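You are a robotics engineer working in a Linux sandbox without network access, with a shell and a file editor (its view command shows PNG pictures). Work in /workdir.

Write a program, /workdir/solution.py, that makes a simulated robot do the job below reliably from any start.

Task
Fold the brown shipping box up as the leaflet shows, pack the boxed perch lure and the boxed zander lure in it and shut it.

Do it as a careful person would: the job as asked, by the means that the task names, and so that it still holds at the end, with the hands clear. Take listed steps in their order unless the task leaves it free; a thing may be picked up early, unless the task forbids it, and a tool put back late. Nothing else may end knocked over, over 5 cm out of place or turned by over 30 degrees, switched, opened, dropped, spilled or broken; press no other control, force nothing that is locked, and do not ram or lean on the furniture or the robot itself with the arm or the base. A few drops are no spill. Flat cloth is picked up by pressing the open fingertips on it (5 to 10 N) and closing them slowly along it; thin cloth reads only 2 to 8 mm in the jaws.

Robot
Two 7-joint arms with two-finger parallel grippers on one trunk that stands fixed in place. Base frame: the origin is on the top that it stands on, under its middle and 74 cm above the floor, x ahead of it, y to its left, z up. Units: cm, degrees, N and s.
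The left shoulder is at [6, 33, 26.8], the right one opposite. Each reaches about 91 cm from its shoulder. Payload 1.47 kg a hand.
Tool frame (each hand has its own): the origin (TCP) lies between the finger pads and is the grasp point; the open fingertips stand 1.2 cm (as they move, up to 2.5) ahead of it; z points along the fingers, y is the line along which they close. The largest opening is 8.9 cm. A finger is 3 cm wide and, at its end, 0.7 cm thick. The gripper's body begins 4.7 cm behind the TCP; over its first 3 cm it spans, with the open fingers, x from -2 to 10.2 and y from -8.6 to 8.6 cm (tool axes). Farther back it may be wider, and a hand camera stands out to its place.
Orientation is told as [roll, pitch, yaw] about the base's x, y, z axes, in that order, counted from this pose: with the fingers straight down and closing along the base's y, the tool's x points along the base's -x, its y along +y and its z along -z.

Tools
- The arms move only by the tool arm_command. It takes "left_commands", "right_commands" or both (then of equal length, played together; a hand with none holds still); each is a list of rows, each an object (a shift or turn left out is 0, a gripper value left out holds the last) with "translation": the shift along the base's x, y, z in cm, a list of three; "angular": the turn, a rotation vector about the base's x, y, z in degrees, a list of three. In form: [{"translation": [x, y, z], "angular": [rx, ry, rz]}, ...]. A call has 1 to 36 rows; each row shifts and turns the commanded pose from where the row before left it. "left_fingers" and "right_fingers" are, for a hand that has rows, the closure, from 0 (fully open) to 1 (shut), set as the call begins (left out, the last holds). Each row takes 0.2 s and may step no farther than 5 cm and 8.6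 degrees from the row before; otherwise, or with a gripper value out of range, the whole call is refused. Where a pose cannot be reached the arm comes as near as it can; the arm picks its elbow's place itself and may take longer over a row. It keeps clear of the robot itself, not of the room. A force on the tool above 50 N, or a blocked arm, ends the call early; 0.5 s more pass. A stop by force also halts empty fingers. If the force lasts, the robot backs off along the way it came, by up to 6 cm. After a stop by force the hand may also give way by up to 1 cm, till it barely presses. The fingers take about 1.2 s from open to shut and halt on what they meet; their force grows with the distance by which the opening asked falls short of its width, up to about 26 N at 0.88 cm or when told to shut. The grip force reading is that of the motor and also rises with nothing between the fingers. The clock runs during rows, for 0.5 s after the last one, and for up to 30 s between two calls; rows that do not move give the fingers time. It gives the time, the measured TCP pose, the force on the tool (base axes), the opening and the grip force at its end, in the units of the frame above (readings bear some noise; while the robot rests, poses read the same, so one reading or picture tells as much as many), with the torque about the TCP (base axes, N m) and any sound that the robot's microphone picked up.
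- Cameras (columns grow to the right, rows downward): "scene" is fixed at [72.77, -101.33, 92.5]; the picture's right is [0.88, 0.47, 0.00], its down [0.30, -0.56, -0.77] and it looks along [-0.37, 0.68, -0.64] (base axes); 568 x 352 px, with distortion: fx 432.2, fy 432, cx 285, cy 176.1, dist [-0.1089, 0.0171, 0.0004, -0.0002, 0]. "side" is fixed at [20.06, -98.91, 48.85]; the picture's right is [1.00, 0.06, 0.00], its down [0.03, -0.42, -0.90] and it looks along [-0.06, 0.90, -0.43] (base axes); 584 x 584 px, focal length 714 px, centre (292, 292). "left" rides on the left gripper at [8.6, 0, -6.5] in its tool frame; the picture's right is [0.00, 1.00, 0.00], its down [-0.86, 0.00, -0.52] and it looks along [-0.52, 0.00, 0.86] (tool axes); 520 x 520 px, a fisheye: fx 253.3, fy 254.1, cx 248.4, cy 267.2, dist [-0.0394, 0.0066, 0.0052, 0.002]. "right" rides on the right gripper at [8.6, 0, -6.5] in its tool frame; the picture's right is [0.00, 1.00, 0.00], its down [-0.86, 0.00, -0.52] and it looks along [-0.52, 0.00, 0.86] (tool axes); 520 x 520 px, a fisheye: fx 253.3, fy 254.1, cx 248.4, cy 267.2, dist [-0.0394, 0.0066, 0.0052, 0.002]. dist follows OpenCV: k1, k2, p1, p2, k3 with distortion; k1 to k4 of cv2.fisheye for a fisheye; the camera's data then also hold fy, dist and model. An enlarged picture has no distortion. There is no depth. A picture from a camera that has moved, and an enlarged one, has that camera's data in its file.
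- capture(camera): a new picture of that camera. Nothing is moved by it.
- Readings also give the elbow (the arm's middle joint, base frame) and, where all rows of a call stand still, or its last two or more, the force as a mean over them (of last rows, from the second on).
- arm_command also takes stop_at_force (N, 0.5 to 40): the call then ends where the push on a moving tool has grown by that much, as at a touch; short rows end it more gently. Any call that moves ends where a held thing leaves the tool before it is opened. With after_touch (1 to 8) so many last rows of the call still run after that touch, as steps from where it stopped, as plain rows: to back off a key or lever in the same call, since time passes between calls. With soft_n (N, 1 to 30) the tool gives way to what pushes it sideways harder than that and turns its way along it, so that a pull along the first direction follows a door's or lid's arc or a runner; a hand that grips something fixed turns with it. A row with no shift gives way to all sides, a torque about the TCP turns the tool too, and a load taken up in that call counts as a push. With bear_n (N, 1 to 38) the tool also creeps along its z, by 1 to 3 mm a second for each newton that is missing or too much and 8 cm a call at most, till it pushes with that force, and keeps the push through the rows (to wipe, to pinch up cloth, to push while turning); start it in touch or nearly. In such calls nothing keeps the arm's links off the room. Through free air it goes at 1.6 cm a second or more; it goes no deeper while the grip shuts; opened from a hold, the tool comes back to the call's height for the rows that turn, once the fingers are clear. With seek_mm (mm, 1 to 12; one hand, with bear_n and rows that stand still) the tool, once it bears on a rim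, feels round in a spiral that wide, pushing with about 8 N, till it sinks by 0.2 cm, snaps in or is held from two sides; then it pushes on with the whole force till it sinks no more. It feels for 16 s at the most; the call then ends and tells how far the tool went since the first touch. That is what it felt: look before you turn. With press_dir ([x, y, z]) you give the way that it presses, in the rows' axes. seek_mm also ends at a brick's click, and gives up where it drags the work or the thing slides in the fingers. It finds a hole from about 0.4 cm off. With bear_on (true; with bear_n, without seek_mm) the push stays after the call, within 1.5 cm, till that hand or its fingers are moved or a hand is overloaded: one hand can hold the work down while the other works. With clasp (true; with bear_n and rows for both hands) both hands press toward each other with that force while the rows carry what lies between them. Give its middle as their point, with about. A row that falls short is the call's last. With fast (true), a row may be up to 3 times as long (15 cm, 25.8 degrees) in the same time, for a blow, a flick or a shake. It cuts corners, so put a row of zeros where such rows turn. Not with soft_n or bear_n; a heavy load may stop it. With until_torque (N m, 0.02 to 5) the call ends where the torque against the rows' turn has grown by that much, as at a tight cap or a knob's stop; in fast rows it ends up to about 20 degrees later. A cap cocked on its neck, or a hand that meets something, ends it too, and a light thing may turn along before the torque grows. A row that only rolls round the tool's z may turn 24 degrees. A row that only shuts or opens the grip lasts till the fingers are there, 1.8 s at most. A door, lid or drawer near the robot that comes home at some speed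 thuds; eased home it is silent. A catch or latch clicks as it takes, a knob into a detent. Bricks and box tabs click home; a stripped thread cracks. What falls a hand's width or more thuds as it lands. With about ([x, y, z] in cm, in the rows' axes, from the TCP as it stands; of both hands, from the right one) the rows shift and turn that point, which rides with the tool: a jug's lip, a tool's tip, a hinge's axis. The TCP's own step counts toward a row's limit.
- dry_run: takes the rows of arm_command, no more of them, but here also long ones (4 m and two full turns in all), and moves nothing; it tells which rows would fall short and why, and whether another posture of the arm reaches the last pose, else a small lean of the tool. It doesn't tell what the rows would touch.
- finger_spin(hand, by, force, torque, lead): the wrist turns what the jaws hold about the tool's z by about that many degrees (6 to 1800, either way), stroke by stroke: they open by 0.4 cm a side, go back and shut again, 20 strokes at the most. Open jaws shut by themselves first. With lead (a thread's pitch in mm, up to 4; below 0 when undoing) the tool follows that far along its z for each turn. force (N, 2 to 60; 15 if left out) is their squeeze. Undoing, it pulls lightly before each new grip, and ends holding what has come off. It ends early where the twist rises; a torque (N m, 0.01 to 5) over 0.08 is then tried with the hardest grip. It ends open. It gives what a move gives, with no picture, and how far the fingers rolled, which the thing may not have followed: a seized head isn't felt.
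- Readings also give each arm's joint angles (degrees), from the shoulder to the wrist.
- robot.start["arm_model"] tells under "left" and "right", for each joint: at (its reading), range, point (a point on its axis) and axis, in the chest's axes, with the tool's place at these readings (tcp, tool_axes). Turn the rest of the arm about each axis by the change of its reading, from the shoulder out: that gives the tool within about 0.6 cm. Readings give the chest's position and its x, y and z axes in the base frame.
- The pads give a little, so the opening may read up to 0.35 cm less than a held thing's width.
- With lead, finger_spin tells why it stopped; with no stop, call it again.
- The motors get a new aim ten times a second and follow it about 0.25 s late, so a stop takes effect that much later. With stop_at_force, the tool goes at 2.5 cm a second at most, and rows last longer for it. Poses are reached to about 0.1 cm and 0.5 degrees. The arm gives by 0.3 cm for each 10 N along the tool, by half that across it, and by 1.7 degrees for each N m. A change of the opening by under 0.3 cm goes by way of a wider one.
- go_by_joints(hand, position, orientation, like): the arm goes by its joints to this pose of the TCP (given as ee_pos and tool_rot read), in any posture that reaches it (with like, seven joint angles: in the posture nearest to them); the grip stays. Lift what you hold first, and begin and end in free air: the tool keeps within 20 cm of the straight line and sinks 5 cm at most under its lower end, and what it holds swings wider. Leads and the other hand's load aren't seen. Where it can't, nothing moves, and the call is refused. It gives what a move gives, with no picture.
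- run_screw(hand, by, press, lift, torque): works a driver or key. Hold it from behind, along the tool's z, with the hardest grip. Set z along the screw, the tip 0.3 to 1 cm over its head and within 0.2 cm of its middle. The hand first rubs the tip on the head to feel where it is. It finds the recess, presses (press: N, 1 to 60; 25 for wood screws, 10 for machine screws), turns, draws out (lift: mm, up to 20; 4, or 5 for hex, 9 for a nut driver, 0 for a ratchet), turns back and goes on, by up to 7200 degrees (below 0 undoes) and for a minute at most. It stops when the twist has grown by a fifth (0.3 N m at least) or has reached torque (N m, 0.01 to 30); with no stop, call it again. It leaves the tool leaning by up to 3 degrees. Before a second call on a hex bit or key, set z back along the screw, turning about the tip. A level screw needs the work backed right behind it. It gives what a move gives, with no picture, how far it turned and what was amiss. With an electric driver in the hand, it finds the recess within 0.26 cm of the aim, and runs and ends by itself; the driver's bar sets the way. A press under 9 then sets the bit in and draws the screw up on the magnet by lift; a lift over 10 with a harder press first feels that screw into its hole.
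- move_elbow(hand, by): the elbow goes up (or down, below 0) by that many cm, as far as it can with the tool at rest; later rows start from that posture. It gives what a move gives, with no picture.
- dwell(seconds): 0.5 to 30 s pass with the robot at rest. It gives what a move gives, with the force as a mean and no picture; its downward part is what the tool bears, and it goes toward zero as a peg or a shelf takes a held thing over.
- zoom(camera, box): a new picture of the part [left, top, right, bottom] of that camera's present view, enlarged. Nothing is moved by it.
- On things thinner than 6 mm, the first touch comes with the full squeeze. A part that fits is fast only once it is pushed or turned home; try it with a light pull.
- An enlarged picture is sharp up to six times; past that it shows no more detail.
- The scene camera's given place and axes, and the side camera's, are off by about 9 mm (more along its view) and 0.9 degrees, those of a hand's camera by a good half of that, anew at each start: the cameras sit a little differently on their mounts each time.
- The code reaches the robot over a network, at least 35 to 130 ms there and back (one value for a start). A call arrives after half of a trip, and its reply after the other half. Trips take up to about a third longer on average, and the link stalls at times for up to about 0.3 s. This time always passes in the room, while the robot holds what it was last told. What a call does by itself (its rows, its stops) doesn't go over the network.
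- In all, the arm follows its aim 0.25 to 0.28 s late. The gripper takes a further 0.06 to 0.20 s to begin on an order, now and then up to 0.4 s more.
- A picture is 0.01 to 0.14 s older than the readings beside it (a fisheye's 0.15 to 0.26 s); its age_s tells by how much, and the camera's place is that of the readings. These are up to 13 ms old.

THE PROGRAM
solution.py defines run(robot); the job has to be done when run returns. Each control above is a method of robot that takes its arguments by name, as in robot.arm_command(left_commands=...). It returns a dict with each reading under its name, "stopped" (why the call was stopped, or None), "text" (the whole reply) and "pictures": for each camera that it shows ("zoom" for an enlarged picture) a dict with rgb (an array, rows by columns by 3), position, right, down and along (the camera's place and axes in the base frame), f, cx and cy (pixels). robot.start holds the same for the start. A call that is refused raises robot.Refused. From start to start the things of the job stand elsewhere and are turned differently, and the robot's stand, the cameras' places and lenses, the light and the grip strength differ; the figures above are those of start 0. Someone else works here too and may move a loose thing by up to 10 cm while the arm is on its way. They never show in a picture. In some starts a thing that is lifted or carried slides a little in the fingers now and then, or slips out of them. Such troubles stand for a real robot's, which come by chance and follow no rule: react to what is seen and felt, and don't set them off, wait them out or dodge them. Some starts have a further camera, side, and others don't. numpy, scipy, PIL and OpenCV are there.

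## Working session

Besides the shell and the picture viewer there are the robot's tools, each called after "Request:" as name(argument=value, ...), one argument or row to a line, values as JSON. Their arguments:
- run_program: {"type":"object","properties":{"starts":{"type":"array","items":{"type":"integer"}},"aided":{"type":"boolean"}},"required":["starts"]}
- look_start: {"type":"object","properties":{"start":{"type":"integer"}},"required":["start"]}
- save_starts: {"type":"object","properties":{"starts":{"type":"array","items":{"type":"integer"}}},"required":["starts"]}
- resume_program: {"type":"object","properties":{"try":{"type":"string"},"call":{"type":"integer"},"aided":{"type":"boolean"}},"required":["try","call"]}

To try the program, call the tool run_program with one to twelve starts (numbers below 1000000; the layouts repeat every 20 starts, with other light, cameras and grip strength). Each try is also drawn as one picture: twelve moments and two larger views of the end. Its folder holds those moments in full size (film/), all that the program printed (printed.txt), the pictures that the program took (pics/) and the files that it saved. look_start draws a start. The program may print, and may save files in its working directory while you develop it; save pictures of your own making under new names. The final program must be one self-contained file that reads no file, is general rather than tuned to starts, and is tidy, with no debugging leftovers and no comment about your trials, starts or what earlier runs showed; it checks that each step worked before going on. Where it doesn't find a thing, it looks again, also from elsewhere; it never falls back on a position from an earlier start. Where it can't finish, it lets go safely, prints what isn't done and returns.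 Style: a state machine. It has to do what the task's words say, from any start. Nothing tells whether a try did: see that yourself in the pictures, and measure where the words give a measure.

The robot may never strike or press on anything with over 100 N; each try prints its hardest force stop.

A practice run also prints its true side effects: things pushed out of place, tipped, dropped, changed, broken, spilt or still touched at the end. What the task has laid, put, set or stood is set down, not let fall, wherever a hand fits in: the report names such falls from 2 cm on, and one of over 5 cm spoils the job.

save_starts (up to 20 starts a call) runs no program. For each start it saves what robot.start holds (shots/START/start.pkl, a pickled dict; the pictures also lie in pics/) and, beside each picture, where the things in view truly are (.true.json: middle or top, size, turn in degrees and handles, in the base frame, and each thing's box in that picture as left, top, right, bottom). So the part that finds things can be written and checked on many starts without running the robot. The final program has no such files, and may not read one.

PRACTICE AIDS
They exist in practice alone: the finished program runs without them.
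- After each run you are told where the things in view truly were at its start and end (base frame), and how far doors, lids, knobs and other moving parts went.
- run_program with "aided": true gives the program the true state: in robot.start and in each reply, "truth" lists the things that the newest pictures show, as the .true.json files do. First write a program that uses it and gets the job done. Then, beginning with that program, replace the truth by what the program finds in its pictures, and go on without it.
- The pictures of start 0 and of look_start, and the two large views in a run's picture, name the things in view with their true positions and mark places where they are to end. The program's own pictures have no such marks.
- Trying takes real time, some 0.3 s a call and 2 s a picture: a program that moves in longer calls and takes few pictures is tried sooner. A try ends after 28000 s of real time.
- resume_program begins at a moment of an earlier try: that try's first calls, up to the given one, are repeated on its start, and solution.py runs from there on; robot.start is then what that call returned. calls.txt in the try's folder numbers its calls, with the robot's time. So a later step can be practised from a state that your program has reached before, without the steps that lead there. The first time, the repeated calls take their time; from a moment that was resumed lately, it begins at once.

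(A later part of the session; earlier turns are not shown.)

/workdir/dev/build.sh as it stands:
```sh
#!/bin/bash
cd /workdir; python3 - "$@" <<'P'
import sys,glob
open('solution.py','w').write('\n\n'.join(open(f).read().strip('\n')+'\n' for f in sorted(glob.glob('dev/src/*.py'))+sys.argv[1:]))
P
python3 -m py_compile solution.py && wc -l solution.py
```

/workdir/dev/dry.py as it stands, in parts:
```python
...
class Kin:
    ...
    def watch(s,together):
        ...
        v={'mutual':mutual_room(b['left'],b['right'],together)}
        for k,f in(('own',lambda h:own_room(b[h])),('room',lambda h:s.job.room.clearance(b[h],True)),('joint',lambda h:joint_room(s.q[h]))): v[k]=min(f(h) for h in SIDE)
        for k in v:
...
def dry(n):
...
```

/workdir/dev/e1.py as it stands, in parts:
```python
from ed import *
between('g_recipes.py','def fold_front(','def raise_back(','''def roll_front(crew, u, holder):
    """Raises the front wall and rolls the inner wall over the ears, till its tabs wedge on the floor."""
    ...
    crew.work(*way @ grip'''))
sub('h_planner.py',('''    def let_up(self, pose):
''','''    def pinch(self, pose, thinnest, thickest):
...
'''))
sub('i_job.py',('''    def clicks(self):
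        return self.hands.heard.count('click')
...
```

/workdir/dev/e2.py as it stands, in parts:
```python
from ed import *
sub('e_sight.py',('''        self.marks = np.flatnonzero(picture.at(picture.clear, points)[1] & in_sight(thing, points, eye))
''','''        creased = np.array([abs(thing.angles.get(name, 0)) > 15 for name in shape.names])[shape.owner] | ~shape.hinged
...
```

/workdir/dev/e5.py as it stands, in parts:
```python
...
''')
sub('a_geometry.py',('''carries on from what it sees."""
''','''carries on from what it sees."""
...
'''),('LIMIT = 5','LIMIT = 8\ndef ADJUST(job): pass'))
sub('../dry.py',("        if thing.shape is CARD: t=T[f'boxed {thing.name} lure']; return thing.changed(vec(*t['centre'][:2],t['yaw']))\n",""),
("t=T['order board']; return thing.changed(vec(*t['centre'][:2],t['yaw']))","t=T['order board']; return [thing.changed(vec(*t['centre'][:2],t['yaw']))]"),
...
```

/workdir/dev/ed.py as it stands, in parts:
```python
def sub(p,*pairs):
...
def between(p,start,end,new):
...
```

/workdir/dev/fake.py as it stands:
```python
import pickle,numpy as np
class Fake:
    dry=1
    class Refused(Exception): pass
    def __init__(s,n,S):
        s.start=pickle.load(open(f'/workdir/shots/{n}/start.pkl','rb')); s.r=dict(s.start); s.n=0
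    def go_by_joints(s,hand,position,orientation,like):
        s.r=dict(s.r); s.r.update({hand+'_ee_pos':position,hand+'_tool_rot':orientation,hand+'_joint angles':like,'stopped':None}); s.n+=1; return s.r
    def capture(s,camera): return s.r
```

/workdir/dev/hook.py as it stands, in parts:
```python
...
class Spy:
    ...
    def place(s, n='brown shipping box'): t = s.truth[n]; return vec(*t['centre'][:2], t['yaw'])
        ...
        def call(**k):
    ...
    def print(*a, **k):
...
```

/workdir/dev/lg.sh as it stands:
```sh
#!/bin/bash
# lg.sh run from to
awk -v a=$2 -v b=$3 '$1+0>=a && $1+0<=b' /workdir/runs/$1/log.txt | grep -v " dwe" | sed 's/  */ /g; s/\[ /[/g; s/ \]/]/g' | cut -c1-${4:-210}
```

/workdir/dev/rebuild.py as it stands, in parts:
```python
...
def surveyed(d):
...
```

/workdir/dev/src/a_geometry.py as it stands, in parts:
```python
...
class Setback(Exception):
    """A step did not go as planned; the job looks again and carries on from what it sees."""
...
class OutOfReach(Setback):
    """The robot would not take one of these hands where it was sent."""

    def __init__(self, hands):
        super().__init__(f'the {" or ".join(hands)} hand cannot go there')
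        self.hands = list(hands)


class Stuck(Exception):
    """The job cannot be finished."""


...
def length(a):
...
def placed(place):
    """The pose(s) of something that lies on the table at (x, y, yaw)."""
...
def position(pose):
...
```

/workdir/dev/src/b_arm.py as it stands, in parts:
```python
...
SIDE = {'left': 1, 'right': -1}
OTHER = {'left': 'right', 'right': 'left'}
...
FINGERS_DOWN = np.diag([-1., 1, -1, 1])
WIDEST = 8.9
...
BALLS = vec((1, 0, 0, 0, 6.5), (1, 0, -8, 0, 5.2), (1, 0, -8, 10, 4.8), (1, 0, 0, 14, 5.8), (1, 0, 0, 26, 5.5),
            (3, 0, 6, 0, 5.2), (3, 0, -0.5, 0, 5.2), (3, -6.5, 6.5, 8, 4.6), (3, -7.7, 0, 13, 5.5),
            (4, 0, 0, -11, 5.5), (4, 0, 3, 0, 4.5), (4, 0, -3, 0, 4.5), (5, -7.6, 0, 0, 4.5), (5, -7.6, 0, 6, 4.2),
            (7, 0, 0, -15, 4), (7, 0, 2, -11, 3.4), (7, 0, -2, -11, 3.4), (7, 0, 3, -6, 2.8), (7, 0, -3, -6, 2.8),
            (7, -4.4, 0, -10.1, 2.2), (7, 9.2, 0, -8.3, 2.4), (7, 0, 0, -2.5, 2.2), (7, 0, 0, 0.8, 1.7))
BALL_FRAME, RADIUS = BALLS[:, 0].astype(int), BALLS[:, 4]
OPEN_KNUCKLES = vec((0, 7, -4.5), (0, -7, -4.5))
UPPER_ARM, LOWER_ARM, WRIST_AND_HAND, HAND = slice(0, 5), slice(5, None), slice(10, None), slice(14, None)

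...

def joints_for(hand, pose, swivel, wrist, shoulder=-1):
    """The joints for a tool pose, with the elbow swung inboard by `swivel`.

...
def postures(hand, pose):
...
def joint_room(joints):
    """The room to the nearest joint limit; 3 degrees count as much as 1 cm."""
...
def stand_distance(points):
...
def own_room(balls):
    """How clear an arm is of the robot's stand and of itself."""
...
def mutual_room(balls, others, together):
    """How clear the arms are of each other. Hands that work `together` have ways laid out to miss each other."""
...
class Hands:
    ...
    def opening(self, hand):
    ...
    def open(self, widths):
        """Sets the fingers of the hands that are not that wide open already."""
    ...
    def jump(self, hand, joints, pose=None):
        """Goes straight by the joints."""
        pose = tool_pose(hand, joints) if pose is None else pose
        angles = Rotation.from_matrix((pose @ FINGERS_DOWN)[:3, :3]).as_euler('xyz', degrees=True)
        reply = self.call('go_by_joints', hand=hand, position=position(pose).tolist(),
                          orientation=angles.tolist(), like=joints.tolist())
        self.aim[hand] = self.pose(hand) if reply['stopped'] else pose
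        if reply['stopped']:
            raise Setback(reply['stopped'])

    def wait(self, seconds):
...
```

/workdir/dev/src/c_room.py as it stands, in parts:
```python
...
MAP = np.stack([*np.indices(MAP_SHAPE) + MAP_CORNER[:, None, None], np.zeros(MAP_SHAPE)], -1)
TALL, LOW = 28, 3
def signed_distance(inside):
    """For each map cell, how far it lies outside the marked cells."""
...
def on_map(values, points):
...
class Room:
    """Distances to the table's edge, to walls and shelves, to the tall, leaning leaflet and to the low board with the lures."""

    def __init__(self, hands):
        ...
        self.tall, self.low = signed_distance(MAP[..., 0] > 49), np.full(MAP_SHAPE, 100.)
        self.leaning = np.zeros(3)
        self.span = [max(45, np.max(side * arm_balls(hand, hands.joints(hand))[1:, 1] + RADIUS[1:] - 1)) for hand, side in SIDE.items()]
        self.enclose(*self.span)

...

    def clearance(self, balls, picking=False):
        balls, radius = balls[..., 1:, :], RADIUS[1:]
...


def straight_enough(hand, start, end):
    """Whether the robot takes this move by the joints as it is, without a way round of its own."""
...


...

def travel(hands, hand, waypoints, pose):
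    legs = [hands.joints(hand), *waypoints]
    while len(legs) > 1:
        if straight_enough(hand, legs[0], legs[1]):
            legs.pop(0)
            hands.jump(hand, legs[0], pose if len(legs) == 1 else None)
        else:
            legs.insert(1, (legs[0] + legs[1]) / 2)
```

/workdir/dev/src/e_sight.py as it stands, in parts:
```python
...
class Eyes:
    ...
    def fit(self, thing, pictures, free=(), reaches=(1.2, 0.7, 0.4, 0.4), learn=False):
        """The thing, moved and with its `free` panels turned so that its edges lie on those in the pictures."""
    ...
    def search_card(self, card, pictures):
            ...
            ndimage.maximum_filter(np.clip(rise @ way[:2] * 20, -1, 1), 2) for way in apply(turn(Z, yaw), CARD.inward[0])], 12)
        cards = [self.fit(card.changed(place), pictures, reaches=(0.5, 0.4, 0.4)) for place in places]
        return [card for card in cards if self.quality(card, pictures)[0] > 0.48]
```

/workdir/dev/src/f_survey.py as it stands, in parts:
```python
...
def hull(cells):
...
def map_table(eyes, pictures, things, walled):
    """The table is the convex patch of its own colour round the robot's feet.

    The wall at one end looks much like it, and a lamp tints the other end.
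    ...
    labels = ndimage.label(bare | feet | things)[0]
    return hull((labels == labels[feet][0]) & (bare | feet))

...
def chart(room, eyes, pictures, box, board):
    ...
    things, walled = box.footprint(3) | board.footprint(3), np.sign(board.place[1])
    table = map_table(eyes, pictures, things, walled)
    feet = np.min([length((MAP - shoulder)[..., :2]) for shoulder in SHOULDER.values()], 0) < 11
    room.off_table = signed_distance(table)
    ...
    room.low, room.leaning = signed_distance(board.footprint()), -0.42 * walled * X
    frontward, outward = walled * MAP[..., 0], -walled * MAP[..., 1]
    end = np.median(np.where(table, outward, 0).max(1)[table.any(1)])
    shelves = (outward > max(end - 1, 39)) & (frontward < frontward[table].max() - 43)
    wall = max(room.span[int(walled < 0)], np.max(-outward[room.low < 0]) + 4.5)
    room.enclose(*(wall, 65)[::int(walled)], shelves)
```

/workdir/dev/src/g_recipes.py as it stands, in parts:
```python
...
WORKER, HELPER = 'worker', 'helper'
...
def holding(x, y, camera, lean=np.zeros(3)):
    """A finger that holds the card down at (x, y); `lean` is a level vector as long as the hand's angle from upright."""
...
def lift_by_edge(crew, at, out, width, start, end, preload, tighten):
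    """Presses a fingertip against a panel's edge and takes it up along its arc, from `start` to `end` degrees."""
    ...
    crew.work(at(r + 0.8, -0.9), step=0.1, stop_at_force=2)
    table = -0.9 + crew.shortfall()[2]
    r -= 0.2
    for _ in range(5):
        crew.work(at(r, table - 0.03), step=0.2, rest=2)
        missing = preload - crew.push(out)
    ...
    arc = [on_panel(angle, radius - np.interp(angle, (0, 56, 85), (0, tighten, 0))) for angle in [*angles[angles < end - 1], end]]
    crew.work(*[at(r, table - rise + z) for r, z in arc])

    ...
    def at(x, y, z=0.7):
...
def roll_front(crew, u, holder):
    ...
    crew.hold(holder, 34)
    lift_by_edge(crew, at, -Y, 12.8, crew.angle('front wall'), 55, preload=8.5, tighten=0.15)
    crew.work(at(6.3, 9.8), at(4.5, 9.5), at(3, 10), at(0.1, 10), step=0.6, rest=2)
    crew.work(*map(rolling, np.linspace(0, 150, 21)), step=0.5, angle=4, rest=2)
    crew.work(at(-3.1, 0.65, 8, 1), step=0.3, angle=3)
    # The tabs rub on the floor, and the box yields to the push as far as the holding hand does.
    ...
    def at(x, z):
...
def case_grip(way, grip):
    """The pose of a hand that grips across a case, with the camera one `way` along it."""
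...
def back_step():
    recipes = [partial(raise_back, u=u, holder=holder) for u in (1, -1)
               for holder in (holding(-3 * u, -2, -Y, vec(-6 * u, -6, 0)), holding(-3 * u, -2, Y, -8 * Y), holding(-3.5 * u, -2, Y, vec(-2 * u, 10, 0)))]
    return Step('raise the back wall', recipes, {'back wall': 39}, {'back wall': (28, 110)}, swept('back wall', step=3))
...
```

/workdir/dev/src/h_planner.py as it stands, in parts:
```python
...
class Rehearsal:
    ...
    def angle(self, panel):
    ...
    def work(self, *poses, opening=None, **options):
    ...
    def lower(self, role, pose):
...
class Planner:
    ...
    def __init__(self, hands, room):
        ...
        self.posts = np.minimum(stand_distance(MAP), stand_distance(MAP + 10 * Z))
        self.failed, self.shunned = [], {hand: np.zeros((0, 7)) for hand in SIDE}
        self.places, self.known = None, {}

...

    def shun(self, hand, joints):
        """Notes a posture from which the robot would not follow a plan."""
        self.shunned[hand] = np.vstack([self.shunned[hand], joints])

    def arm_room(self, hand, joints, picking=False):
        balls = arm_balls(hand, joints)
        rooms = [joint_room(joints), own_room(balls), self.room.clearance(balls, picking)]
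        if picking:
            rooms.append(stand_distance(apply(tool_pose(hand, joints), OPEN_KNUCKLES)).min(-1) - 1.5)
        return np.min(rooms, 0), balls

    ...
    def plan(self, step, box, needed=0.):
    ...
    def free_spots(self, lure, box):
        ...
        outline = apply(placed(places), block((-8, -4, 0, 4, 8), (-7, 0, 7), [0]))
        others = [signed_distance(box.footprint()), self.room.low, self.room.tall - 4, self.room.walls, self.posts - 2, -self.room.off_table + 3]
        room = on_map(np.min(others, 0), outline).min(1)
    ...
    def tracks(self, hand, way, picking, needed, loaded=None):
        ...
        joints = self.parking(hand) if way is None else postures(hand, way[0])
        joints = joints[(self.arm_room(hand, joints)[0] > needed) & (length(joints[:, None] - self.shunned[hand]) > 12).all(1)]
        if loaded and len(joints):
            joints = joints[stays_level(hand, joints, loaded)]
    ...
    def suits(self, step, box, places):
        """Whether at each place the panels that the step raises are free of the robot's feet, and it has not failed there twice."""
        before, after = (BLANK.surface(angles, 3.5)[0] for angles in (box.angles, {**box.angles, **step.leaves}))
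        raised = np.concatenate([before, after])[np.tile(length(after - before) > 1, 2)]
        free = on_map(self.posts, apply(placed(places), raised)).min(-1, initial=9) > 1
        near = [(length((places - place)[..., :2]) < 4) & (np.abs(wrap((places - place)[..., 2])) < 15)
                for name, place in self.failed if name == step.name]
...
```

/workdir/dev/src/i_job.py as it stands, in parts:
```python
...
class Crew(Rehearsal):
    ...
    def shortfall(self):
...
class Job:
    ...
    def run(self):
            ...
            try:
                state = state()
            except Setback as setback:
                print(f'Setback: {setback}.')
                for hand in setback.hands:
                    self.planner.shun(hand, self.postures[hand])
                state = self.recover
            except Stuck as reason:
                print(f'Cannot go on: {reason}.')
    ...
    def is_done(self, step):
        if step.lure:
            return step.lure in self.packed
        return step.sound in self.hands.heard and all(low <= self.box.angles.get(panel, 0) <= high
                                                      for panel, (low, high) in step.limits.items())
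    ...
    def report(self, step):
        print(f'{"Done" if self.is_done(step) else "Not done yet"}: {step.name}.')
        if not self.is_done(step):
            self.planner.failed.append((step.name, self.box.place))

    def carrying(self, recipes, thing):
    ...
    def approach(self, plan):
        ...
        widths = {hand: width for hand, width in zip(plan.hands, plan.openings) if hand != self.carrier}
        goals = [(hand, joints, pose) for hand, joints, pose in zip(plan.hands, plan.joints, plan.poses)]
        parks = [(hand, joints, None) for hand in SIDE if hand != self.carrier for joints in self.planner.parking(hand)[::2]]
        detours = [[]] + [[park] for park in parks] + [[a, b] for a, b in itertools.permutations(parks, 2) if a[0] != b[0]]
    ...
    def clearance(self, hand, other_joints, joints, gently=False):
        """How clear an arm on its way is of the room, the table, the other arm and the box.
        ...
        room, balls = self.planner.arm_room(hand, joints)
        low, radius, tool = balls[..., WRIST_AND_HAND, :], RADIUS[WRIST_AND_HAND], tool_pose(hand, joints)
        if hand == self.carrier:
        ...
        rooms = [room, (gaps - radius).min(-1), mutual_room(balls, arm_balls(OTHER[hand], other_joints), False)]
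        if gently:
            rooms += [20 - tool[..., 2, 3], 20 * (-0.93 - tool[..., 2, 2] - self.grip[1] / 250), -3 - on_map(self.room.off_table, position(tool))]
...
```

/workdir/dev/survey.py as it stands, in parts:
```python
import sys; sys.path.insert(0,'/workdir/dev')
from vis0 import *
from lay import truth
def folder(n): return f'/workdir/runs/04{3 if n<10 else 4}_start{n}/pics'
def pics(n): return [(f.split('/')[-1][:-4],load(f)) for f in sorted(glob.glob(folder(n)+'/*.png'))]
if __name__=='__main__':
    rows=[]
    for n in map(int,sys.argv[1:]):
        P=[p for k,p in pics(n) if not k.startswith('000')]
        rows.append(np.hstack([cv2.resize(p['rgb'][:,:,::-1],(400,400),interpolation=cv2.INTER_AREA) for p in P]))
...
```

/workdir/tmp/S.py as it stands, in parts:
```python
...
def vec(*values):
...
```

```bash
cd /workdir/dev; ./lg.sh 058_start22 393 445 200; echo; ./lg.sh 058_start30 612 640 200
```

```text
393 857 look45 [35.9 -8.9 4.] bw=41 flap=80 fw=90 iw=96 lbe=87 lfe=90 ls=90 lw=92 rbe=87 rfe=90 rs=90 rw=91 wt=83 
393 857 track box moved [0.1 -0.1 0.3] error [0. 0.1 -0.] -0.0 quality 0.94 226 
393 857 measure bw 40/41 lead 25
394 861 go_ l* tip[1.1 30.8 35.9] F[0.4 -0.6 0.5] o2.6 q[-2 -33 15 120 8 92 38] dq0 
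395 862 go_ r* tip[12.8 6.9 22.7] F[-0.7 0. -0.3] o0.0 q[-44 -35 70 133 74 46 82] dq3 
396 864 go_ r* tip[-8.5 33.3 14.6] F[-0.8 1. 0.1] o0.0 q[-60 -37 114 103 57 61 75] dq2 
397 866 go_ r* tip[-12.9 40.3 20.9] F[-0.1 -0.5 0.9] o0.0 q[-89 -42 155 59 16 82 89] dq7 
398 868 arm l* tip[1.1 30.7 37.2] F[-0.3 0.2 0.7] o8.8 r* tip[-12.9 40.4 22.1] F[0.5 -0.2 -0.4] o8.9 
401 870 look46 [35.9 -8.9 4.] bw=41 flap=80 fw=90 iw=96 lbe=87 lfe=90 ls=90 lw=92 rbe=87 rfe=90 rs=90 rw=91 wt=83 p[18.7, 31.3, 1.9]-89 z[27.3, 31.3, 1.9]-89
401 870 track perch moved [0. -0.2 0.1] error [-0.2 0. -0.1] -0.0 quality 0.90 96 
401 870 PLAY pick_case pack the perch lure [] right .. at [18.5 31.3 90.9] score 5.4 cpu 72
402 874 arm r* tip[-0.5 -1.9 20.5] F[-0.9 -0.1 -0.4] o6.8 
403 876 go_ r* tip[-33.6 4.4 7.4] F[1.2 0.1 0.2] o6.8 q[-64 -21 126 124 25 82 90] dq5 
404 879 go_ r* tip[-60.6 -16.5 25.6] F[0.3 -0.9 0.1] o6.8 q[-14 -37 16 139 10 77 60] dq0 
405 882 go_ r* tip[-4.6 -0. 10.3] F[-0.5 0.8 -0.6] o6.8 q[77 22 1 112 8 29 -20] dq1 
409 883 look47 [37. -9.2 1.] bw=42 flap=80 fw=90 iw=96 lbe=87 lfe=90 ls=90 lw=92 rbe=87 rfe=90 rs=90 rw=91 wt=83 p[18.7, 31.3, 1.9]-89 z[27.3, 31.3, 1.9]-89
409 883 track perch moved [0.1 -0.1 -0.1] error [-0.1 -0. -0.2] -0.0 quality 0.93 83 
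410 884 arm r* tip[-4.6 -0.1 10.4] F[0.7 -0.9 -0.8] o6.8 
411 888 arm stop_at_force=6 r* tip[-4.6 -0.1 1.4] F[-0. -0.4 -0.8] o6.8 
412 890 arm r* tip[-4.5 -0.1 1.1] F[0.1 -0.2 -0.1] o4.8 
413 892 arm r* tip[-4.5 -0. 7.1] F[0.1 0.4 -0.5] o4.8 
414 892 go_by_joints REFUSED it found no way there; nothing moved position=[38.4, 16.0, 28.2] orientation=[-27.4, 10.6, -168.6] like=[56.7, 3.9, -3.7, 113.1, 22.4, 39.0, 24.4]
414 892 Setback: the right hand cannot go there.
416 896 arm r* tip[-4.5 -0. 13.8] F[-0.3 -0.4 -0.6] o4.8 
419 897 look48 [37. -9.2 1.] bw=42 flap=80 fw=90 iw=96 lbe=87 lfe=90 ls=90 lw=92 rbe=87 rfe=90 rs=90 rw=91 wt=83 p[18.6, 31.2, 14.7]-89 z[27.3, 31.3, 1.9]-89
419 897 track box moved [0.9 -0. -3.3] error [-0.2 0.4 -0.2] -0.0 quality 0.68 217 
420 901 go_ r* tip[-19.4 -3.7 9.] F[0.4 0.4 0.] o4.8 q[58 16 4 115 17 59 -127] dq5 
421 902 go_ l* tip[-2.6 -17.4 26.3] F[0.9 -0.3 -0.1] o8.8 q[-14 -36 16 138 10 77 61] dq0 
422 903 arm r* tip[-19.4 -3.7 9.] F[0.2 0.2 -1.] o4.8 
423 904 arm r* tip[-19.3 -3.6 7.6] F[0.3 -0. -1.1] o4.8 
424 906 arm stop_at_force=6 r* tip[-19.2 -3.6 4.1] F[0.2 -0.4 -0.4] o4.8 
425 913 arm stop_at_force=2 r* tip[-19.3 -3.6 0.1] F[-0.3 0. 0.1] o4.8 (touch)
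426 914 arm r* tip[-19.3 -3.7 0.2] F[-0.4 -0.6 0.1] o5.6 
427 916 arm r* tip[-19.4 -4.7 3.1] F[0.7 -1.3 0.2] o5.6 
428 918 arm r* tip[-19.4 -3.8 14.1] F[0.2 -0.4 0.] o5.6 
431 919 look49 [37.9 -11.4 1.] bw=34 flap=80 fw=90 iw=96 lbe=87 lfe=90 ls=90 lw=92 rbe=87 rfe=90 rs=90 rw=91 wt=83 p[18.1, 12.1, 1.0]-1 z[27.3, 31.3, 1.9]-89
431 919 track perch moved [0. 0.2 -0.4] error [0. 0. 0.9] 0.3 quality 0.73 96 
431 919 PLAY pick_case pack the perch lure [] right .. at [18.1 12.1 -180.1] score 8.8 cpu 76
432 921 go_ r* tip[-0.1 0.1 9.7] F[0.1 0.1 -0.5] o5.6 q[73 8 2 126 0 46 -104] dq2 
433 923 arm r* tip[-0. 0. 10.] F[-0.5 0.2 -0.5] o6.8 
437 924 look50 [37.9 -11.4 1.] bw=34 flap=80 fw=90 iw=96 lbe=87 lfe=90 ls=90 lw=92 rbe=87 rfe=90 rs=90 rw=91 wt=83 p[18.1, 12.1, 1.0]-1 z[27.3, 31.3, 1.9]-89
437 924 track perch moved [0.1 0. -179.9] error [0.1 0. 1.] 0.3 quality 0.53 93 
437 924 Setback: the perch has moved.
439 928 arm r* tip[-0. 0.1 14.8] F[-0.1 -0.4 -0.1] o6.8 
442 929 look51 [37.9 -11.4 1.] bw=34 flap=80 fw=90 iw=96 lbe=87 lfe=90 ls=90 lw=92 rbe=87 rfe=90 rs=90 rw=91 wt=83 p[18.1, 12.1, 1.0]-1 z[27.3, 31.3, 1.9]-89
442 929 track box moved [1.2 -2.4 1.4] error [0.1 0.2 1.2] -0.0 quality 0.64 154 
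443 933 go_ r* tip[2.4 3.8 11.5] F[-0.5 -0.2 0.2] o6.8 q[73 3 4 128 -1 55 -6] dq1 
444 936 go_ r* tip[-1.6 1.3 20.5] F[-1.2 -0.2 -0.5] o6.8 q[69 -2 4 119 0 63 113] dq4 
445 938 arm r* tip[-1.6 1.2 21.2] F[-0.9 0.7 0.6] o8.9 

612 1268 arm l* tip[-16.2 52.9 22.1] F[-1.1 0.1 -0.8] o8.9 r* tip[16.7 -30.9 34.2] F[-0.5 -0.6 -0.7] o8.9 
615 1269 look70 [24.1 -0.1 -9.] bw=41 flap=78 fw=90 iw=95 lbe=87 lfe=90 ls=90 lw=93 rbe=86 rfe=90 rs=90 rw=90 wt=85 p[17.6, 53.5, 1.9]84 z[9.0, 54.3, 1.9]84
615 1269 track perch moved [0.1 -0.2 -0.2] error [-0.1 0.1 0.7] -0.0 quality 0.80 73 
615 1269 PLAY pick_case pack the perch lure [] left !. at [17.5 53.6 84.7] score 5.1 cpu 114
616 1272 arm l* tip[0.8 2.1 20.6] F[-0.3 0.8 -1.] o6.8 
617 1274 go_ l* tip[10.9 -17.5 44.7] F[0.6 0.1 0.2] o6.8 q[-83 -53 49 138 -43 46 95] dq10 
618 1275 go_ l* tip[-18.7 -52.2 26.] F[-0.6 -0.3 -0.7] o6.8 q[-90 -68 87 123 -79 6 102] dq0 
619 1277 go_ l* tip[9.4 -26.7 14.2] F[0.1 -0.4 -0.2] o6.8 q[-124 -59 78 136 -103 -30 120] dq1 
620 1278 go_ l* tip[-0. -0. 10.] F[-0.8 -1. -0.2] o6.8 q[-156 -49 68 149 -129 -65 140] dq1 
624 1279 look71 [24.1 -0.1 -9.] bw=41 flap=78 fw=90 iw=95 lbe=87 lfe=90 ls=90 lw=93 rbe=86 rfe=90 rs=90 rw=90 wt=85 p[17.6, 53.5, 1.9]84 z[9.0, 54.3, 1.9]84
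624 1279 track perch moved [-0. -0.1 -0.] error [-0.1 0. 0.7] -0.0 quality 0.78 71 
625 1280 arm l* tip[-0. -0. 10.] F[-0.2 -0. 0.] o6.8 
626 1285 arm stop_at_force=6 l* tip[-0. 0.1 1.] F[-0.2 0.6 -0.1] o6.8 
627 1287 arm l* tip[-0. 0.1 0.6] F[0.5 -0.1 0.7] o4.8 
628 1288 arm l* tip[-0.1 0.1 6.6] F[0.8 -0.8 -0.2] o4.8 
628 1288 PLAY put_case pack the perch lure [1] left !. at [24.1 -0. 351.5] score 5.4 cpu 114
629 1291 go_ l* tip[16.4 32.7 10.3] F[0.2 1. 0.1] o4.8 q[-115 -38 99 120 -132 -55 65] dq3 
630 1293 go_ l* tip[-0.1 -2.3 9.6] F[-0.8 -0.1 -0.2] o4.8 q[-74 -33 121 110 -146 -57 24] dq6 
634 1294 look72 [21.1 -2.6 -4.] bw=42 flap=78 fw=90 iw=95 lbe=87 lfe=90 ls=90 lw=93 rbe=86 rfe=90 rs=90 rw=93 wt=85 p[23.9, -2.2, 10.0]172 z[9.0, 54.3, 1.9]84
634 1294 track box moved [-2.6 -2.6 5.5] error [0.4 0. 1.] -0.0 quality 0.74 227 BIG
634 1294 Setback: the box has moved.
636 1298 arm l* tip[-0.1 -2.1 14.7] F[0.7 -0.3 -0.5] o4.8 
639 1299 look73 [21.1 -2.6 -4.] bw=42 flap=78 fw=90 iw=95 lbe=87 lfe=90 ls=90 lw=93 rbe=86 rfe=90 rs=90 rw=93 wt=85 p[23.9, -2.2, 15.1]172 z[9.0, 54.3, 1.9]84
639 1299 track box moved [-0.5 0.1 -0.9] error [-0.1 0.1 0.1] -0.0 quality 0.76 266 
639 1299 PLAY put_case pack the perch lure [1] left !. at [21. -2.5 356.1] score 5.8 cpu 117
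640 1301 go_ l* tip[0.1 -2.3 9.6] F[0.3 0.5 -0.9] o4.8 q[-64 -42 111 109 -136 -63 24] dq3 
```

```bash
cd /workdir/dev; cat > g2.py <<'E'
from offline import *
np.set_printoptions(precision=1,suppress=True,linewidth=160)
A={'left side':90,'right side':90,**{f'{s} {e} ear':88 for s in ACROSS for e in ALONG},'front wall':90,'wall top':83,'inner wall':96,'back wall':41,'flap':80,'left wing':92,'right wing':92}
def leg(hand,q0,q1,place,held=None):
    box=Thing('box',BLANK,vec(*place),angles=A); pts,own=BLANK.surface(A,.7); T=cKDTree(apply(box.pose,pts))
    q=np.linspace(vec(*q0),vec(*q1),60); b=arm_balls(hand,q); tool=tool_pose(hand,q)
    d=T.query(b)[0]-RADIUS; k=np.unravel_index(d.argmin(),d.shape)
    kn=T.query(apply(tool,OPEN_KNUCKLES))[0]-2; fi=T.query(apply(tool,vec((0,3.5,0),(0,-3.5,0))))[0]-1.7
    s=f'balls {d.min():.1f} (ball {k[1]} t{k[0]/60:.1f} {BLANK.names[own[T.query(b[k])[1]]]}) knuckles {kn.min():.1f} fingers {fi.min():.1f}'
    if held is not None:
        c=T.query(apply(tool,block(np.linspace(-7.2,7.2,9)-held,(-2.4,0,2.4),(0.5,2.5))))[0]; s+=f' lure {c.min():.1f} t{c.min(1).argmin()/60:.1f}'
    print(s)
p=(35.9,-8.9,4)
leg('right',[-89,-42,155,59,16,82,89],[-64,-21,126,124,25,82,90],p)
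leg('right',[-64,-21,126,124,25,82,90],[-14,-37,16,139,10,77,60],p)
leg('right',[-14,-37,16,139,10,77,60],[77,22,1,112,8,29,-20],p)
p=(37,-9.2,1)
leg('right',[77,22,1,112,8,29,-20],[58,16,4,115,17,59,-127],p,-4.5)
leg('left',[-2,-33,15,120,8,92,38],[-14,-36,16,138,10,77,61],p)
p=(24.1,-.1,-9)
leg('left',[-156,-49,68,149,-129,-65,140],[-115,-38,99,120,-132,-55,65],p,0)
leg('left',[-115,-38,99,120,-132,-55,65],[-74,-33,121,110,-146,-57,24],p,0)
E
python3 g2.py; grep -h " go_ " ../runs/058*/log.txt | grep -o "dq[0-9]*" | sort | uniq -c | sort -k2.3n | tr '\n' ' ' | sed 's/  */ /g'
```

```text
balls 2.1 (ball 17 t0.9 left wing) knuckles 0.5 fingers 3.1
balls 1.0 (ball 17 t0.1 left wing) knuckles -1.6 fingers 1.9
balls 2.0 (ball 22 t0.7 flap) knuckles 3.8 fingers 1.4
balls 1.1 (ball 17 t1.0 flap) knuckles 1.8 fingers 2.3 lure 1.5 t1.0
balls 21.5 (ball 22 t0.7 flap) knuckles 22.0 fingers 20.4
balls 10.5 (ball 17 t1.0 flap) knuckles 8.3 fingers 10.3 lure 9.7 t1.0
balls 0.5 (ball 17 t0.4 flap) knuckles -1.9 fingers -1.4 lure 0.1 t0.5
 1 dq13 1 dq38 1 dq60 1 dq62 1 dq8 1 dq9 2 dq10 2 dq66 4 dq7 5 dq6 10 dq5 15 dq4 37 dq3 48 dq0 67 dq2 83 dq1 
```

```bash
cd /workdir/dev; grep -E -B3 -A3 " go_ .*dq[1-9][0-9]" ../runs/058*/log.txt | sed 's/  */ /g; s/..\/runs\///; s/\/log.txt//' | cut -c1-170 | head -70
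```

```text
058_start25-166 353 look19 [ 26.9 15.3 157. ] lbe=86 lfe=88 ls=88 rbe=-12 rfe=-12 rs=84 
058_start25-166 353 track box moved [ 0. 0. -0.] error [-0. -0.1 -0.3] -0.0 quality 0.91 224 
058_start25-166 353 PLAY slide_box left !. at [ 26.9 15.2 516.7] score 2.9 cpu 45
058_start25:167 359 go_ l* tip[-12.5 -27. 19.4] F[-0.4 0. 0. ] o0.0 q[ 7 -12 -9 133 -4 53 32] dq38 the left forearm leant on something, up to 44 N hardest press of base, 
058_start25-167 359 Setback: stopped (left hand): the arm was blocked (forearm on something outside); the commanded pose is now the measured one.
058_start25-168 360 dwe 
058_start25-169 361 dwe 
058_start25-171 361 look20 [ 26.9 15.3 157. ] lbe=86 lfe=88 ls=88 rbe=-12 rfe=-12 rs=84 
058_start25-171 361 track box moved [-0. 0. -0.] error [-0. -0.1 -0.3] -0.0 quality 0.95 140 
058_start25-171 361 PLAY slide_box left !. at [ 26.9 15.2 516.7] score 3.4 cpu 48
058_start25:172 366 go_ l* tip[-12.5 -27.3 19.2] F[ 0.1 -2.2 -0.4] o0.0 q[ 7 -12 -8 133 -5 52 31] dq66 the left forearm leant on something, up to 130 N hardest press of b
058_start25-172 366 Setback: stopped (left hand): the arm was blocked (forearm on something outside); the commanded pose is now the measured one.
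058_start25-173 367 dwe 
058_start25-174 368 dwe 
058_start25-176 368 look21 [ 26.9 15.3 157. ] lbe=86 lfe=88 ls=88 rbe=-12 rfe=-12 rs=84 
058_start25-176 368 track box moved [ 0. 0. -0.] error [ 0. -0. -0.3] -0.0 quality 0.95 129 
058_start25-176 368 PLAY slide_box left !. at [ 26.9 15.3 516.7] score 3.4 cpu 52
058_start25:177 373 go_ l* tip[-12.4 -26.6 19.4] F[-1.2 0.2 0.2] o0.0 q[ 7 -13 -8 135 -6 51 32] dq66 the left forearm leant on something, up to 53 N hardest press of base
058_start25-177 373 Setback: stopped (left hand): the arm was blocked (forearm on something outside); the commanded pose is now the measured one.
058_start25-178 374 dwe 
058_start25-179 375 dwe 
058_start25-181 375 look22 [ 26.9 15.3 157. ] lbe=86 lfe=88 ls=88 rbe=-12 rfe=-12 rs=84 
058_start25-181 375 track box moved [-0. -0. -0.] error [-0. -0. -0.3] -0.0 quality 0.95 129 
058_start25-181 375 PLAY slide_box left !. at [ 26.9 15.3 516.7] score 3.4 cpu 56
058_start25:182 380 go_ l* tip[-13.2 -28.5 17.7] F[ 0.7 -0.8 0.1] o0.0 q[ 12 -10 -13 135 -12 46 33] dq60 the left forearm leant on something, up to 27 N hardest press of 
058_start25-182 380 Setback: stopped (left hand): the force on the tool passed its limit at 50 N (the readings are from after the stop); the commanded pose is now the mea
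058_start25-183 381 dwe 
058_start25-184 382 dwe 
058_start25-186 382 look23 [ 26.9 15.3 157. ] lbe=86 lfe=88 ls=88 rbe=-12 rfe=-12 rs=84 
058_start25-186 382 track box moved [ 0. -0. 0.1] error [ 0. -0.1 -0.3] -0.0 quality 0.94 115 
058_start25-186 382 PLAY slide_box left !. at [ 26.9 15.2 516.7] score 3.5 cpu 59
058_start25:187 388 go_ l* tip[-13. -27.9 17.9] F[-0.2 -0.6 -0.4] o0.0 q[ 12 -12 -12 137 -14 45 34] dq62 the left forearm leant on something, up to 52 N hardest press of 
058_start25-187 388 Setback: stopped (left hand): the arm was blocked (forearm on something outside); the commanded pose is now the measured one.
058_start25-188 389 dwe 
058_start25-189 390 dwe 
--
058_start30- 91 185 PLAY crease raise the right side [2] left .. at [ 23.9 12.3 432.1] score 5.6 cpu 19
058_start30- 92 188 arm l* tip[-9.7 -0.1 14. ] F[ 0.4 -0.1 -0.6] o0.0 r* tip[-39.5 -25.4 33. ] F[0.6 0.8 0.9] o0.0 
058_start30- 93 194 go_ l* tip[18.6 0. 10.2] F[-0.3 -0.1 -0.7] o0.0 q[ 8 -24 1 156 -2 63 82] dq1 
058_start30: 94 196 go_ r* tip[-4.2 -2.9 11.9] F[-0.2 0.7 0.8] o0.0 q[ 49 5 10 126 16 54 66] dq10 
058_start30- 96 197 dwe 
058_start30- 98 197 look12 [24.1 12.1 72. ] lbe=-23 lfe=-23 ls=87 
058_start30- 98 197 track box moved [ 0. -0.2 -0.1] error [-0.2 0. 0. ] -0.0 quality 0.85 223 
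--
058_start30-378 776 measure fw 90/90 wt 82/84 iw 97/95 lead 22
058_start30-378 776 PLAY slide_box right .. at [ 24.2 2.6 131.5] score 6.4 cpu 67
058_start30-379 786 go_ l* tip[ 7.4 -20.9 36.1] F[0.2 0.8 0.2] o0.0 q[ 0 -33 14 120 7 92 39] dq2 
058_start30:380 791 go_ r* tip[ 0. -6.3 12.1] F[ 0.4 -0.3 -0.6] o0.0 q[ 47 4 13 126 -1 50 -71] dq13 
058_start30-381 794 arm l* tip[ 7.4 -20.9 37.2] F[ 0.3 0.3 -0.2] o8.9 r* tip[ 0. -6.3 12.1] F[0.5 0.7 0.2] o3.6 
058_start30-383 795 dwe 
058_start30-385 795 look44 [ 24.1 2.6 132. ] fw=90 iw=95 lbe=86 lfe=90 ls=90 rbe=85 rfe=90 rs=90 wt=84 
--
058_start30-615 1269 track perch moved [ 0.1 -0.2 -0.2] error [-0.1 0.1 0.7] -0.0 quality 0.80 73 
058_start30-615 1269 PLAY pick_case pack the perch lure [] left !. at [17.5 53.6 84.7] score 5.1 cpu 114
058_start30-616 1272 arm l* tip[ 0.8 2.1 20.6] F[-0.3 0.8 -1. ] o6.8 
058_start30:617 1274 go_ l* tip[ 10.9 -17.5 44.7] F[0.6 0.1 0.2] o6.8 q[-83 -53 49 138 -43 46 95] dq10 
058_start30-618 1275 go_ l* tip[-18.7 -52.2 26. ] F[-0.6 -0.3 -0.7] o6.8 q[-90 -68 87 123 -79 6 102] dq0 
058_start30-619 1277 go_ l* tip[ 9.4 -26.7 14.2] F[ 0.1 -0.4 -0.2] o6.8 q[-124 -59 78 136 -103 -30 120] dq1 
058_start30-620 1278 go_ l* tip[-0. -0. 10.] F[-0.8 -1. -0.2] o6.8 q[-156 -49 68 149 -129 -65 140] dq1 
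```

```bash
cd /workdir/dev; cat > /tmp/e.py <<'E'
from ed import *
sub('a_geometry.py', ('''class Stuck(Exception):''','''class Bump(OutOfReach):
    """An arm ran into something on its way."""
    problem = 'ran into something'


class Stuck(Exception):'''),
('''    """The robot would not take one of these hands where it was sent."""

    def __init__(self, hands):
        super().__init__(f'the {" or ".join(hands)} hand cannot go there')''','''    """The robot would not take one of these hands where it was sent."""
    problem = 'cannot go there'

    def __init__(self, hands):
        super().__init__(f'the {" or ".join(hands)} arm {self.problem}')'''))
sub('b_arm.py', ('''OPEN_KNUCKLES = vec((0, 7, -4.5), (0, -7, -4.5))
''',''),
('''def joints_for(''','''def jaw_balls(tool, opening):
    """The middles of balls of radius 2 that cover the open fingers and their knuckles."""
    return apply(tool, vec(*[(0, side * (opening / 2 + out), z) for side in (1, -1) for out, z in ((0, -0.5), (2.5, -4.5))]))


def joints_for('''),
('''        """Goes straight by the joints."""
        pose = tool_pose(hand, joints) if pose is None else pose
        angles = Rotation.from_matrix((pose @ FINGERS_DOWN)[:3, :3]).as_euler('xyz', degrees=True)
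        reply = self.call('go_by_joints', hand=hand, position=position(pose).tolist(),
                          orientation=angles.tolist(), like=joints.tolist())
        self.aim[hand] = self.pose(hand) if reply['stopped'] else pose
        if reply['stopped']:
            raise Setback(reply['stopped'])
''','''        """Goes straight by the joints; gives the reason if it is stopped."""
        pose = tool_pose(hand, joints) if pose is None else pose
        angles = Rotation.from_matrix((pose @ FINGERS_DOWN)[:3, :3]).as_euler('xyz', degrees=True)
        reply = self.call('go_by_joints', hand=hand, position=position(pose).tolist(),
                          orientation=angles.tolist(), like=joints.tolist())
        self.aim[hand] = self.pose(hand) if reply['stopped'] else pose
        return reply['stopped']
'''))
sub('c_room.py', ('''    """Distances to the table's edge, to walls and shelves, to the tall, leaning leaflet and to the low board with the lures."""
''','''    """Distances to the table's edge, walls and shelves, the tall, leaning leaflet, the low board with the lures, and the box."""
'''),
('''        self.leaning = np.zeros(3)
''','''        self.leaning, self.box = np.zeros(3), None
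'''))
between('c_room.py','    def clearance(self, balls, picking=False):','def straight_enough','''    def enter(self, box):
        self.box = box and cKDTree(apply(box.pose, box.shape.surface(box.angles, 1.5)[0]))

    def to_box(self, points):
        return self.box.query(points)[0] if self.box else np.full(points.shape[:-1], 100.)

    def distance(self, points, picking=False):
        """How far each point is from what stands in the room; those that are `picking` may come near the board."""
        z = points[..., 2]
        tall = np.maximum(on_map(self.tall, points - z[..., None] * self.leaning), z - TALL) - 1.5
        low = np.where(picking, np.inf, np.maximum(on_map(self.low, points), z - LOW) - 0.7)
        return np.min([on_map(self.walls, points), tall, low], 0)


''')
between('c_room.py','def travel(',None,'''def travel(hands, hand, waypoints, pose):
    """Takes an arm through the waypoints; one that runs into something backs off the way it came."""
    legs = [hands.joints(hand), *waypoints]
    while len(legs) > 1:
        if not straight_enough(hand, legs[0], legs[1]):
            legs.insert(1, (legs[0] + legs[1]) / 2)
            continue
        start = legs.pop(0)
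        stopped = hands.jump(hand, legs[0], pose if len(legs) == 1 else None)
        if stopped and ('blocked' in stopped or 'force' in stopped):
            with suppress(OutOfReach):
                hands.jump(hand, start)
            raise Bump([hand])
        if stopped:
            raise Setback(stopped)
''')
sub('f_survey.py', ('''    """The table is the convex patch of its own colour round the robot's feet.
''','''    """The bare table is the patch of its own colour round the robot's feet.
'''),
("    return hull((labels == labels[feet][0]) & (bare | feet))","    return (labels == labels[feet][0]) & (bare | feet)"),
('''    table = map_table(eyes, pictures, things, walled)
''','''    frontward, outward = walled * MAP[..., 0], -walled * MAP[..., 1]
    bare = map_table(eyes, pictures, things, walled)
    end = np.percentile(np.where(bare, outward, 0).max(1)[bare.any(1)], 70)
    table = hull(bare & (outward <= end))
'''),
('''    frontward, outward = walled * MAP[..., 0], -walled * MAP[..., 1]
    end = np.median(np.where(table, outward, 0).max(1)[table.any(1)])
    shelves = (outward > max(end - 1, 39)) &''','''    shelves = (outward > max(end - 1, 38)) &'''))
sub('e_sight.py', ('''        cards = [self.fit(card.changed(place), pictures''','''        places = [place + 180 * Z * round((card.place[2] - place[2]) / 180) for place in places]
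        cards = [self.fit(card.changed(place), pictures'''))
sub('g_recipes.py', ('''    table = -0.9 + crew.shortfall()[2]
''','''    level = -0.9 + crew.shortfall()[2] + max(rise - 1.5, 0)
'''),('at(r, table - 0.03)','at(r, level - 0.03)'),('at(r, table - rise + z)','at(r, level - rise + z)'),
('''    lift_by_edge(crew, at, -Y, 12.8, crew.angle('front wall'), 55, preload=8.5, tighten=0.15)
    crew.work(at(6.3, 9.8), at(4.5, 9.5), at(3, 10), at(0.1, 10), step=0.6, rest=2)
    crew.work(*map(rolling, np.linspace(0, 150, 21)), step=0.5, angle=4, rest=2)
''','''    if crew.angle('inner wall') < 25:
        lift_by_edge(crew, at, -Y, 12.8, crew.angle('front wall'), 55, preload=11, tighten=0.25)
        crew.work(at(6.3, 9.8), at(4.5, 9.5), at(3, 10), at(0.1, 10), step=0.6, rest=2)
        crew.work(*map(rolling, np.linspace(0, 150, 21)), step=0.5, angle=4, rest=2)
    else:
        # A strip that has sprung out again is curled: the finger stands it up and stays on it while it climbs over the top.
        crew.lower(WORKER, at(8, 2))
        crew.work(at(4.5, 2), at(0.2, 4.8), at(0.1, 6.3), at(-0.5, 6.5), at(-0.7, 6.5, 0, 1), at(-1.8, 5.7, 10, 1), at(-3.2, 4.2, 20, 1),
                  *map(rolling, (135, 150)), step=0.3, angle=4, rest=2)
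'''),
("(holding(-3 * u, -2, -Y, vec(-6 * u, -6, 0)), holding(-3 * u, -2, Y, -8 * Y), holding(-3.5 * u, -2, Y, vec(-2 * u, 10, 0)))]",
 "(holding(-3 * u, -2, -Y, vec(-6 * u, -6, 0)), holding(-3 * u, -2.3, Y, -12 * Y))]"))
sub('h_planner.py', ('''        rooms = [joint_room(joints), own_room(balls), self.room.clearance(balls, picking)]
        if picking:
            rooms.append(stand_distance(apply(tool_pose(hand, joints), OPEN_KNUCKLES)).min(-1) - 1.5)
''','''        gaps = self.room.distance(balls, picking & (np.arange(len(BALLS)) >= len(BALLS) - 2)) - RADIUS
        rooms = [joint_room(joints), own_room(balls), gaps[..., 1:].min(-1)]
        if picking:
            jaws = jaw_balls(tool_pose(hand, joints), WIDEST)
            rooms += [np.minimum(stand_distance(jaws) - 1.5, self.room.to_box(jaws) - 2.5).min(-1),
                      (self.room.to_box(balls) - RADIUS - 1).min(-1)]
'''),
('''        self.failed, self.shunned = [], {hand: np.zeros((0, 7)) for hand in SIDE}
''','''        self.failed, self.shunned = [], []
'''),
('''    def shun(self, hand, joints):
        """Notes a posture from which the robot would not follow a plan."""
        self.shunned[hand] = np.vstack([self.shunned[hand], joints])

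''',''),
('''        joints = joints[(self.arm_room(hand, joints)[0] > needed) & (length(joints[:, None] - self.shunned[hand]) > 12).all(1)]
''','''        shunned = np.reshape([posture for arm, posture in self.shunned if arm == hand], (-1, 7))
        joints = joints[(self.arm_room(hand, joints)[0] > needed) & (length(joints[:, None] - shunned) > 12).all(1)]
'''),
("others = [signed_distance(box.footprint()), self.room.low","others = [signed_distance(box.footprint()) - 4, self.room.low"),
('''        """Whether at each place the panels that the step raises are free of the robot's feet, and it has not failed there twice."""
''','''        """Whether at each place the step has not failed twice and the panels that it raises are free of the robot's feet.

        The open lid must also leave a hand room at the board.
        """
'''),
('''        near = [(length((places - place)''','''        if step.lure:
            free &= on_map(self.room.low, apply(placed(places), before[before[:, 2] > 5])).min(-1) > 3.5
        near = [(length((places - place)'''))
sub('i_job.py', ('''            try:
                state = state()
            except Setback as setback:
                print(f'Setback: {setback}.')
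                for hand in setback.hands:
                    self.planner.shun(hand, self.postures[hand])
''','''            try:
                self.room.enter(self.box)
                state = state()
            except Setback as setback:
                print(f'Setback: {setback}.')
                self.planner.shunned += [(hand, self.postures[hand]) for hand in setback.hands]
                self.room.walls -= 2 * isinstance(setback, Bump)
'''),
('''        if not self.is_done(step):
            self.planner.failed.append((step.name, self.box.place))
''','''        if self.is_done(step):
            self.planner.shunned.clear()
        else:
            self.planner.failed.append((step.name, self.box.place))
'''),
('''        goals = [(hand, joints, pose) for hand, joints, pose in zip(plan.hands, plan.joints, plan.poses)]
''','''        balked = [hand for hand, _ in self.planner.shunned[-1:]]
        goals = sorted(zip(plan.hands, plan.joints, plan.poses), key=lambda goal: goal[0] in balked)
'''))
between('i_job.py','        low, radius, tool = balls[..., WRIST','        if gently:','''        tool = tool_pose(hand, joints)
        small = jaw_balls(tool, self.hands.opening(hand))
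        if hand == self.carrier:
            small = np.concatenate([small, apply(tool @ np.linalg.inv(case_grip(1, self.grip)), block((-6, -2, 2, 6), (-1, 1), [1]))], -2)
        low = np.concatenate([balls[..., WRIST_AND_HAND, :], small], -2)
        gaps = np.minimum(low[..., 2] - 3.5, self.room.to_box(low) - 2) - np.r_[RADIUS[WRIST_AND_HAND], [2] * small.shape[-2]]
        rooms = [room, gaps.min(-1), self.room.distance(small).min(-1) - 2,
                 mutual_room(balls, arm_balls(OTHER[hand], other_joints), False)]
''')
sub('../dry.py',("s.job.room.clearance(b[h],True)","(s.job.room.distance(b[h],True)-RADIUS)[1:].min()"))
E
PYTHONPATH=. python3 /tmp/e.py; ./build.sh dev/hook.py; ls ../runs/04[34]*/ | head -8; ls ../tmp/room*; cat ../tmp/dB.txt | cut -c1-250 | tail -8
cat > mkroom.py <<'E'
from rebuild import *
import glob,io,contextlib
seen={}
for d in sorted(os.path.basename(p) for p in glob.glob('/workdir/runs/0[5-9]*') if os.path.exists(p+'/look002.pkl')):
    if 'PLAY' in open(f'/workdir/runs/{d}/log.txt').read() and 'look2' in open(f'/workdir/runs/{d}/log.txt').read()[:2500] and int(d[:3])>=53 and int(d[:3])!=55: seen[int(d.split('start')[1])%20]=d
for n,d in sorted(seen.items()):
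    with contextlib.redirect_stdout(io.StringIO()): job,P,T=surveyed(d)
    M={k:getattr(job.room,k) for k in ('off_table','tall','low','walls','leaning')}; M['box']=job.box.place
    pickle.dump(M,open(f'/workdir/tmp/room{n}.pkl','wb')); print(n,d,job.box.place.round(1))
E
python3 mkroom.py
```

```text
2167 solution.py
../runs/043_start0/:
calls.txt
film.png
printed.txt
solution.py

../runs/043_start1/:
calls.txt
../tmp/room0.pkl
../tmp/room1.pkl
../tmp/room10.pkl
../tmp/room11.pkl
../tmp/room12.pkl
../tmp/room13.pkl
../tmp/room14.pkl
../tmp/room15.pkl
../tmp/room16.pkl
../tmp/room17.pkl
../tmp/room18.pkl
../tmp/room19.pkl
../tmp/room2.pkl
../tmp/room3.pkl
../tmp/room4.pkl
../tmp/room5.pkl
../tmp/room6.pkl
../tmp/room7.pkl
../tmp/room8.pkl
../tmp/room9.pkl
     {}
   SHORT left [-33.6   8.5  76.6 138.3 -12.9  40.4  -7.4] [180. 180. 180. 180. 180. 180. 180.] [0.  0.  2.5] [0. 0. 0.] 3 5
17 cpu 68s robot 938s calls 335 pics 106 DRAG:r(30,0,140) ls:r SLIDE:r(39,3,130) rs:l rfei:l lfei:l SLIDE:l(39,-6,-150) lbei:r rbei:r <<Setback: the left hand cannot go there.>> <<Not done yet: fold the right back ear in.>> rbei:r fw:l SLIDE:l(21,-6,
     {}
18 cpu 66s robot 1055s calls 388 pics 125 DRAG:l!(15,9,173) DRAG:l!(24,0,173) ls:l SLIDE:l(24,-6,93) rs:l rfei:l SLIDE:r(24,0,103) lfei:r SLIDE:l(21,-9,-67) lbei:l rbei:r! SLIDE:l(24,0,-7) fw:r! rw:l SLIDE:r(18,15,-127) SLIDE:r(18,18,-157) lw:l f:r! 
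     {}
19 cpu 37s robot 897s calls 322 pics 97 DRAG:r(27,9,70) ls:r rs:l lfei:r SLIDE:r(30,3,0) rfei:r rbei:l SLIDE:l(33,-6,-180) lbei:r fw:l lw:r f:r SLIDE:l(33,-6,0) rw:l bw:l pick:l! pl:l! pick:l! zl:l! l:l <<The box is folded, packed and shut.>> 
     {}
0 056_start20 [ 17.7 -16.6 179.9]
1 058_start21 [24.8 -8.4 79.7]
2 058_start22 [ 21.5  -2.6 113.3]
3 056_start23 [ 23.5 -15.1 160. ]
5 058_start25 [  9.2 -15.2 356.4]
7 056_start27 [20.6 -6.2 73.6]
9 056_start29 [ 32.   -8.4 126.1]
10 058_start30 [ 8.2 15.4 91.9]
15 054_start15 [33.  11.2 94.9]
17 054_start17 [ 18.7   3.9 139.9]
18 056_start38 [  3.7  13.6 173.2]
```

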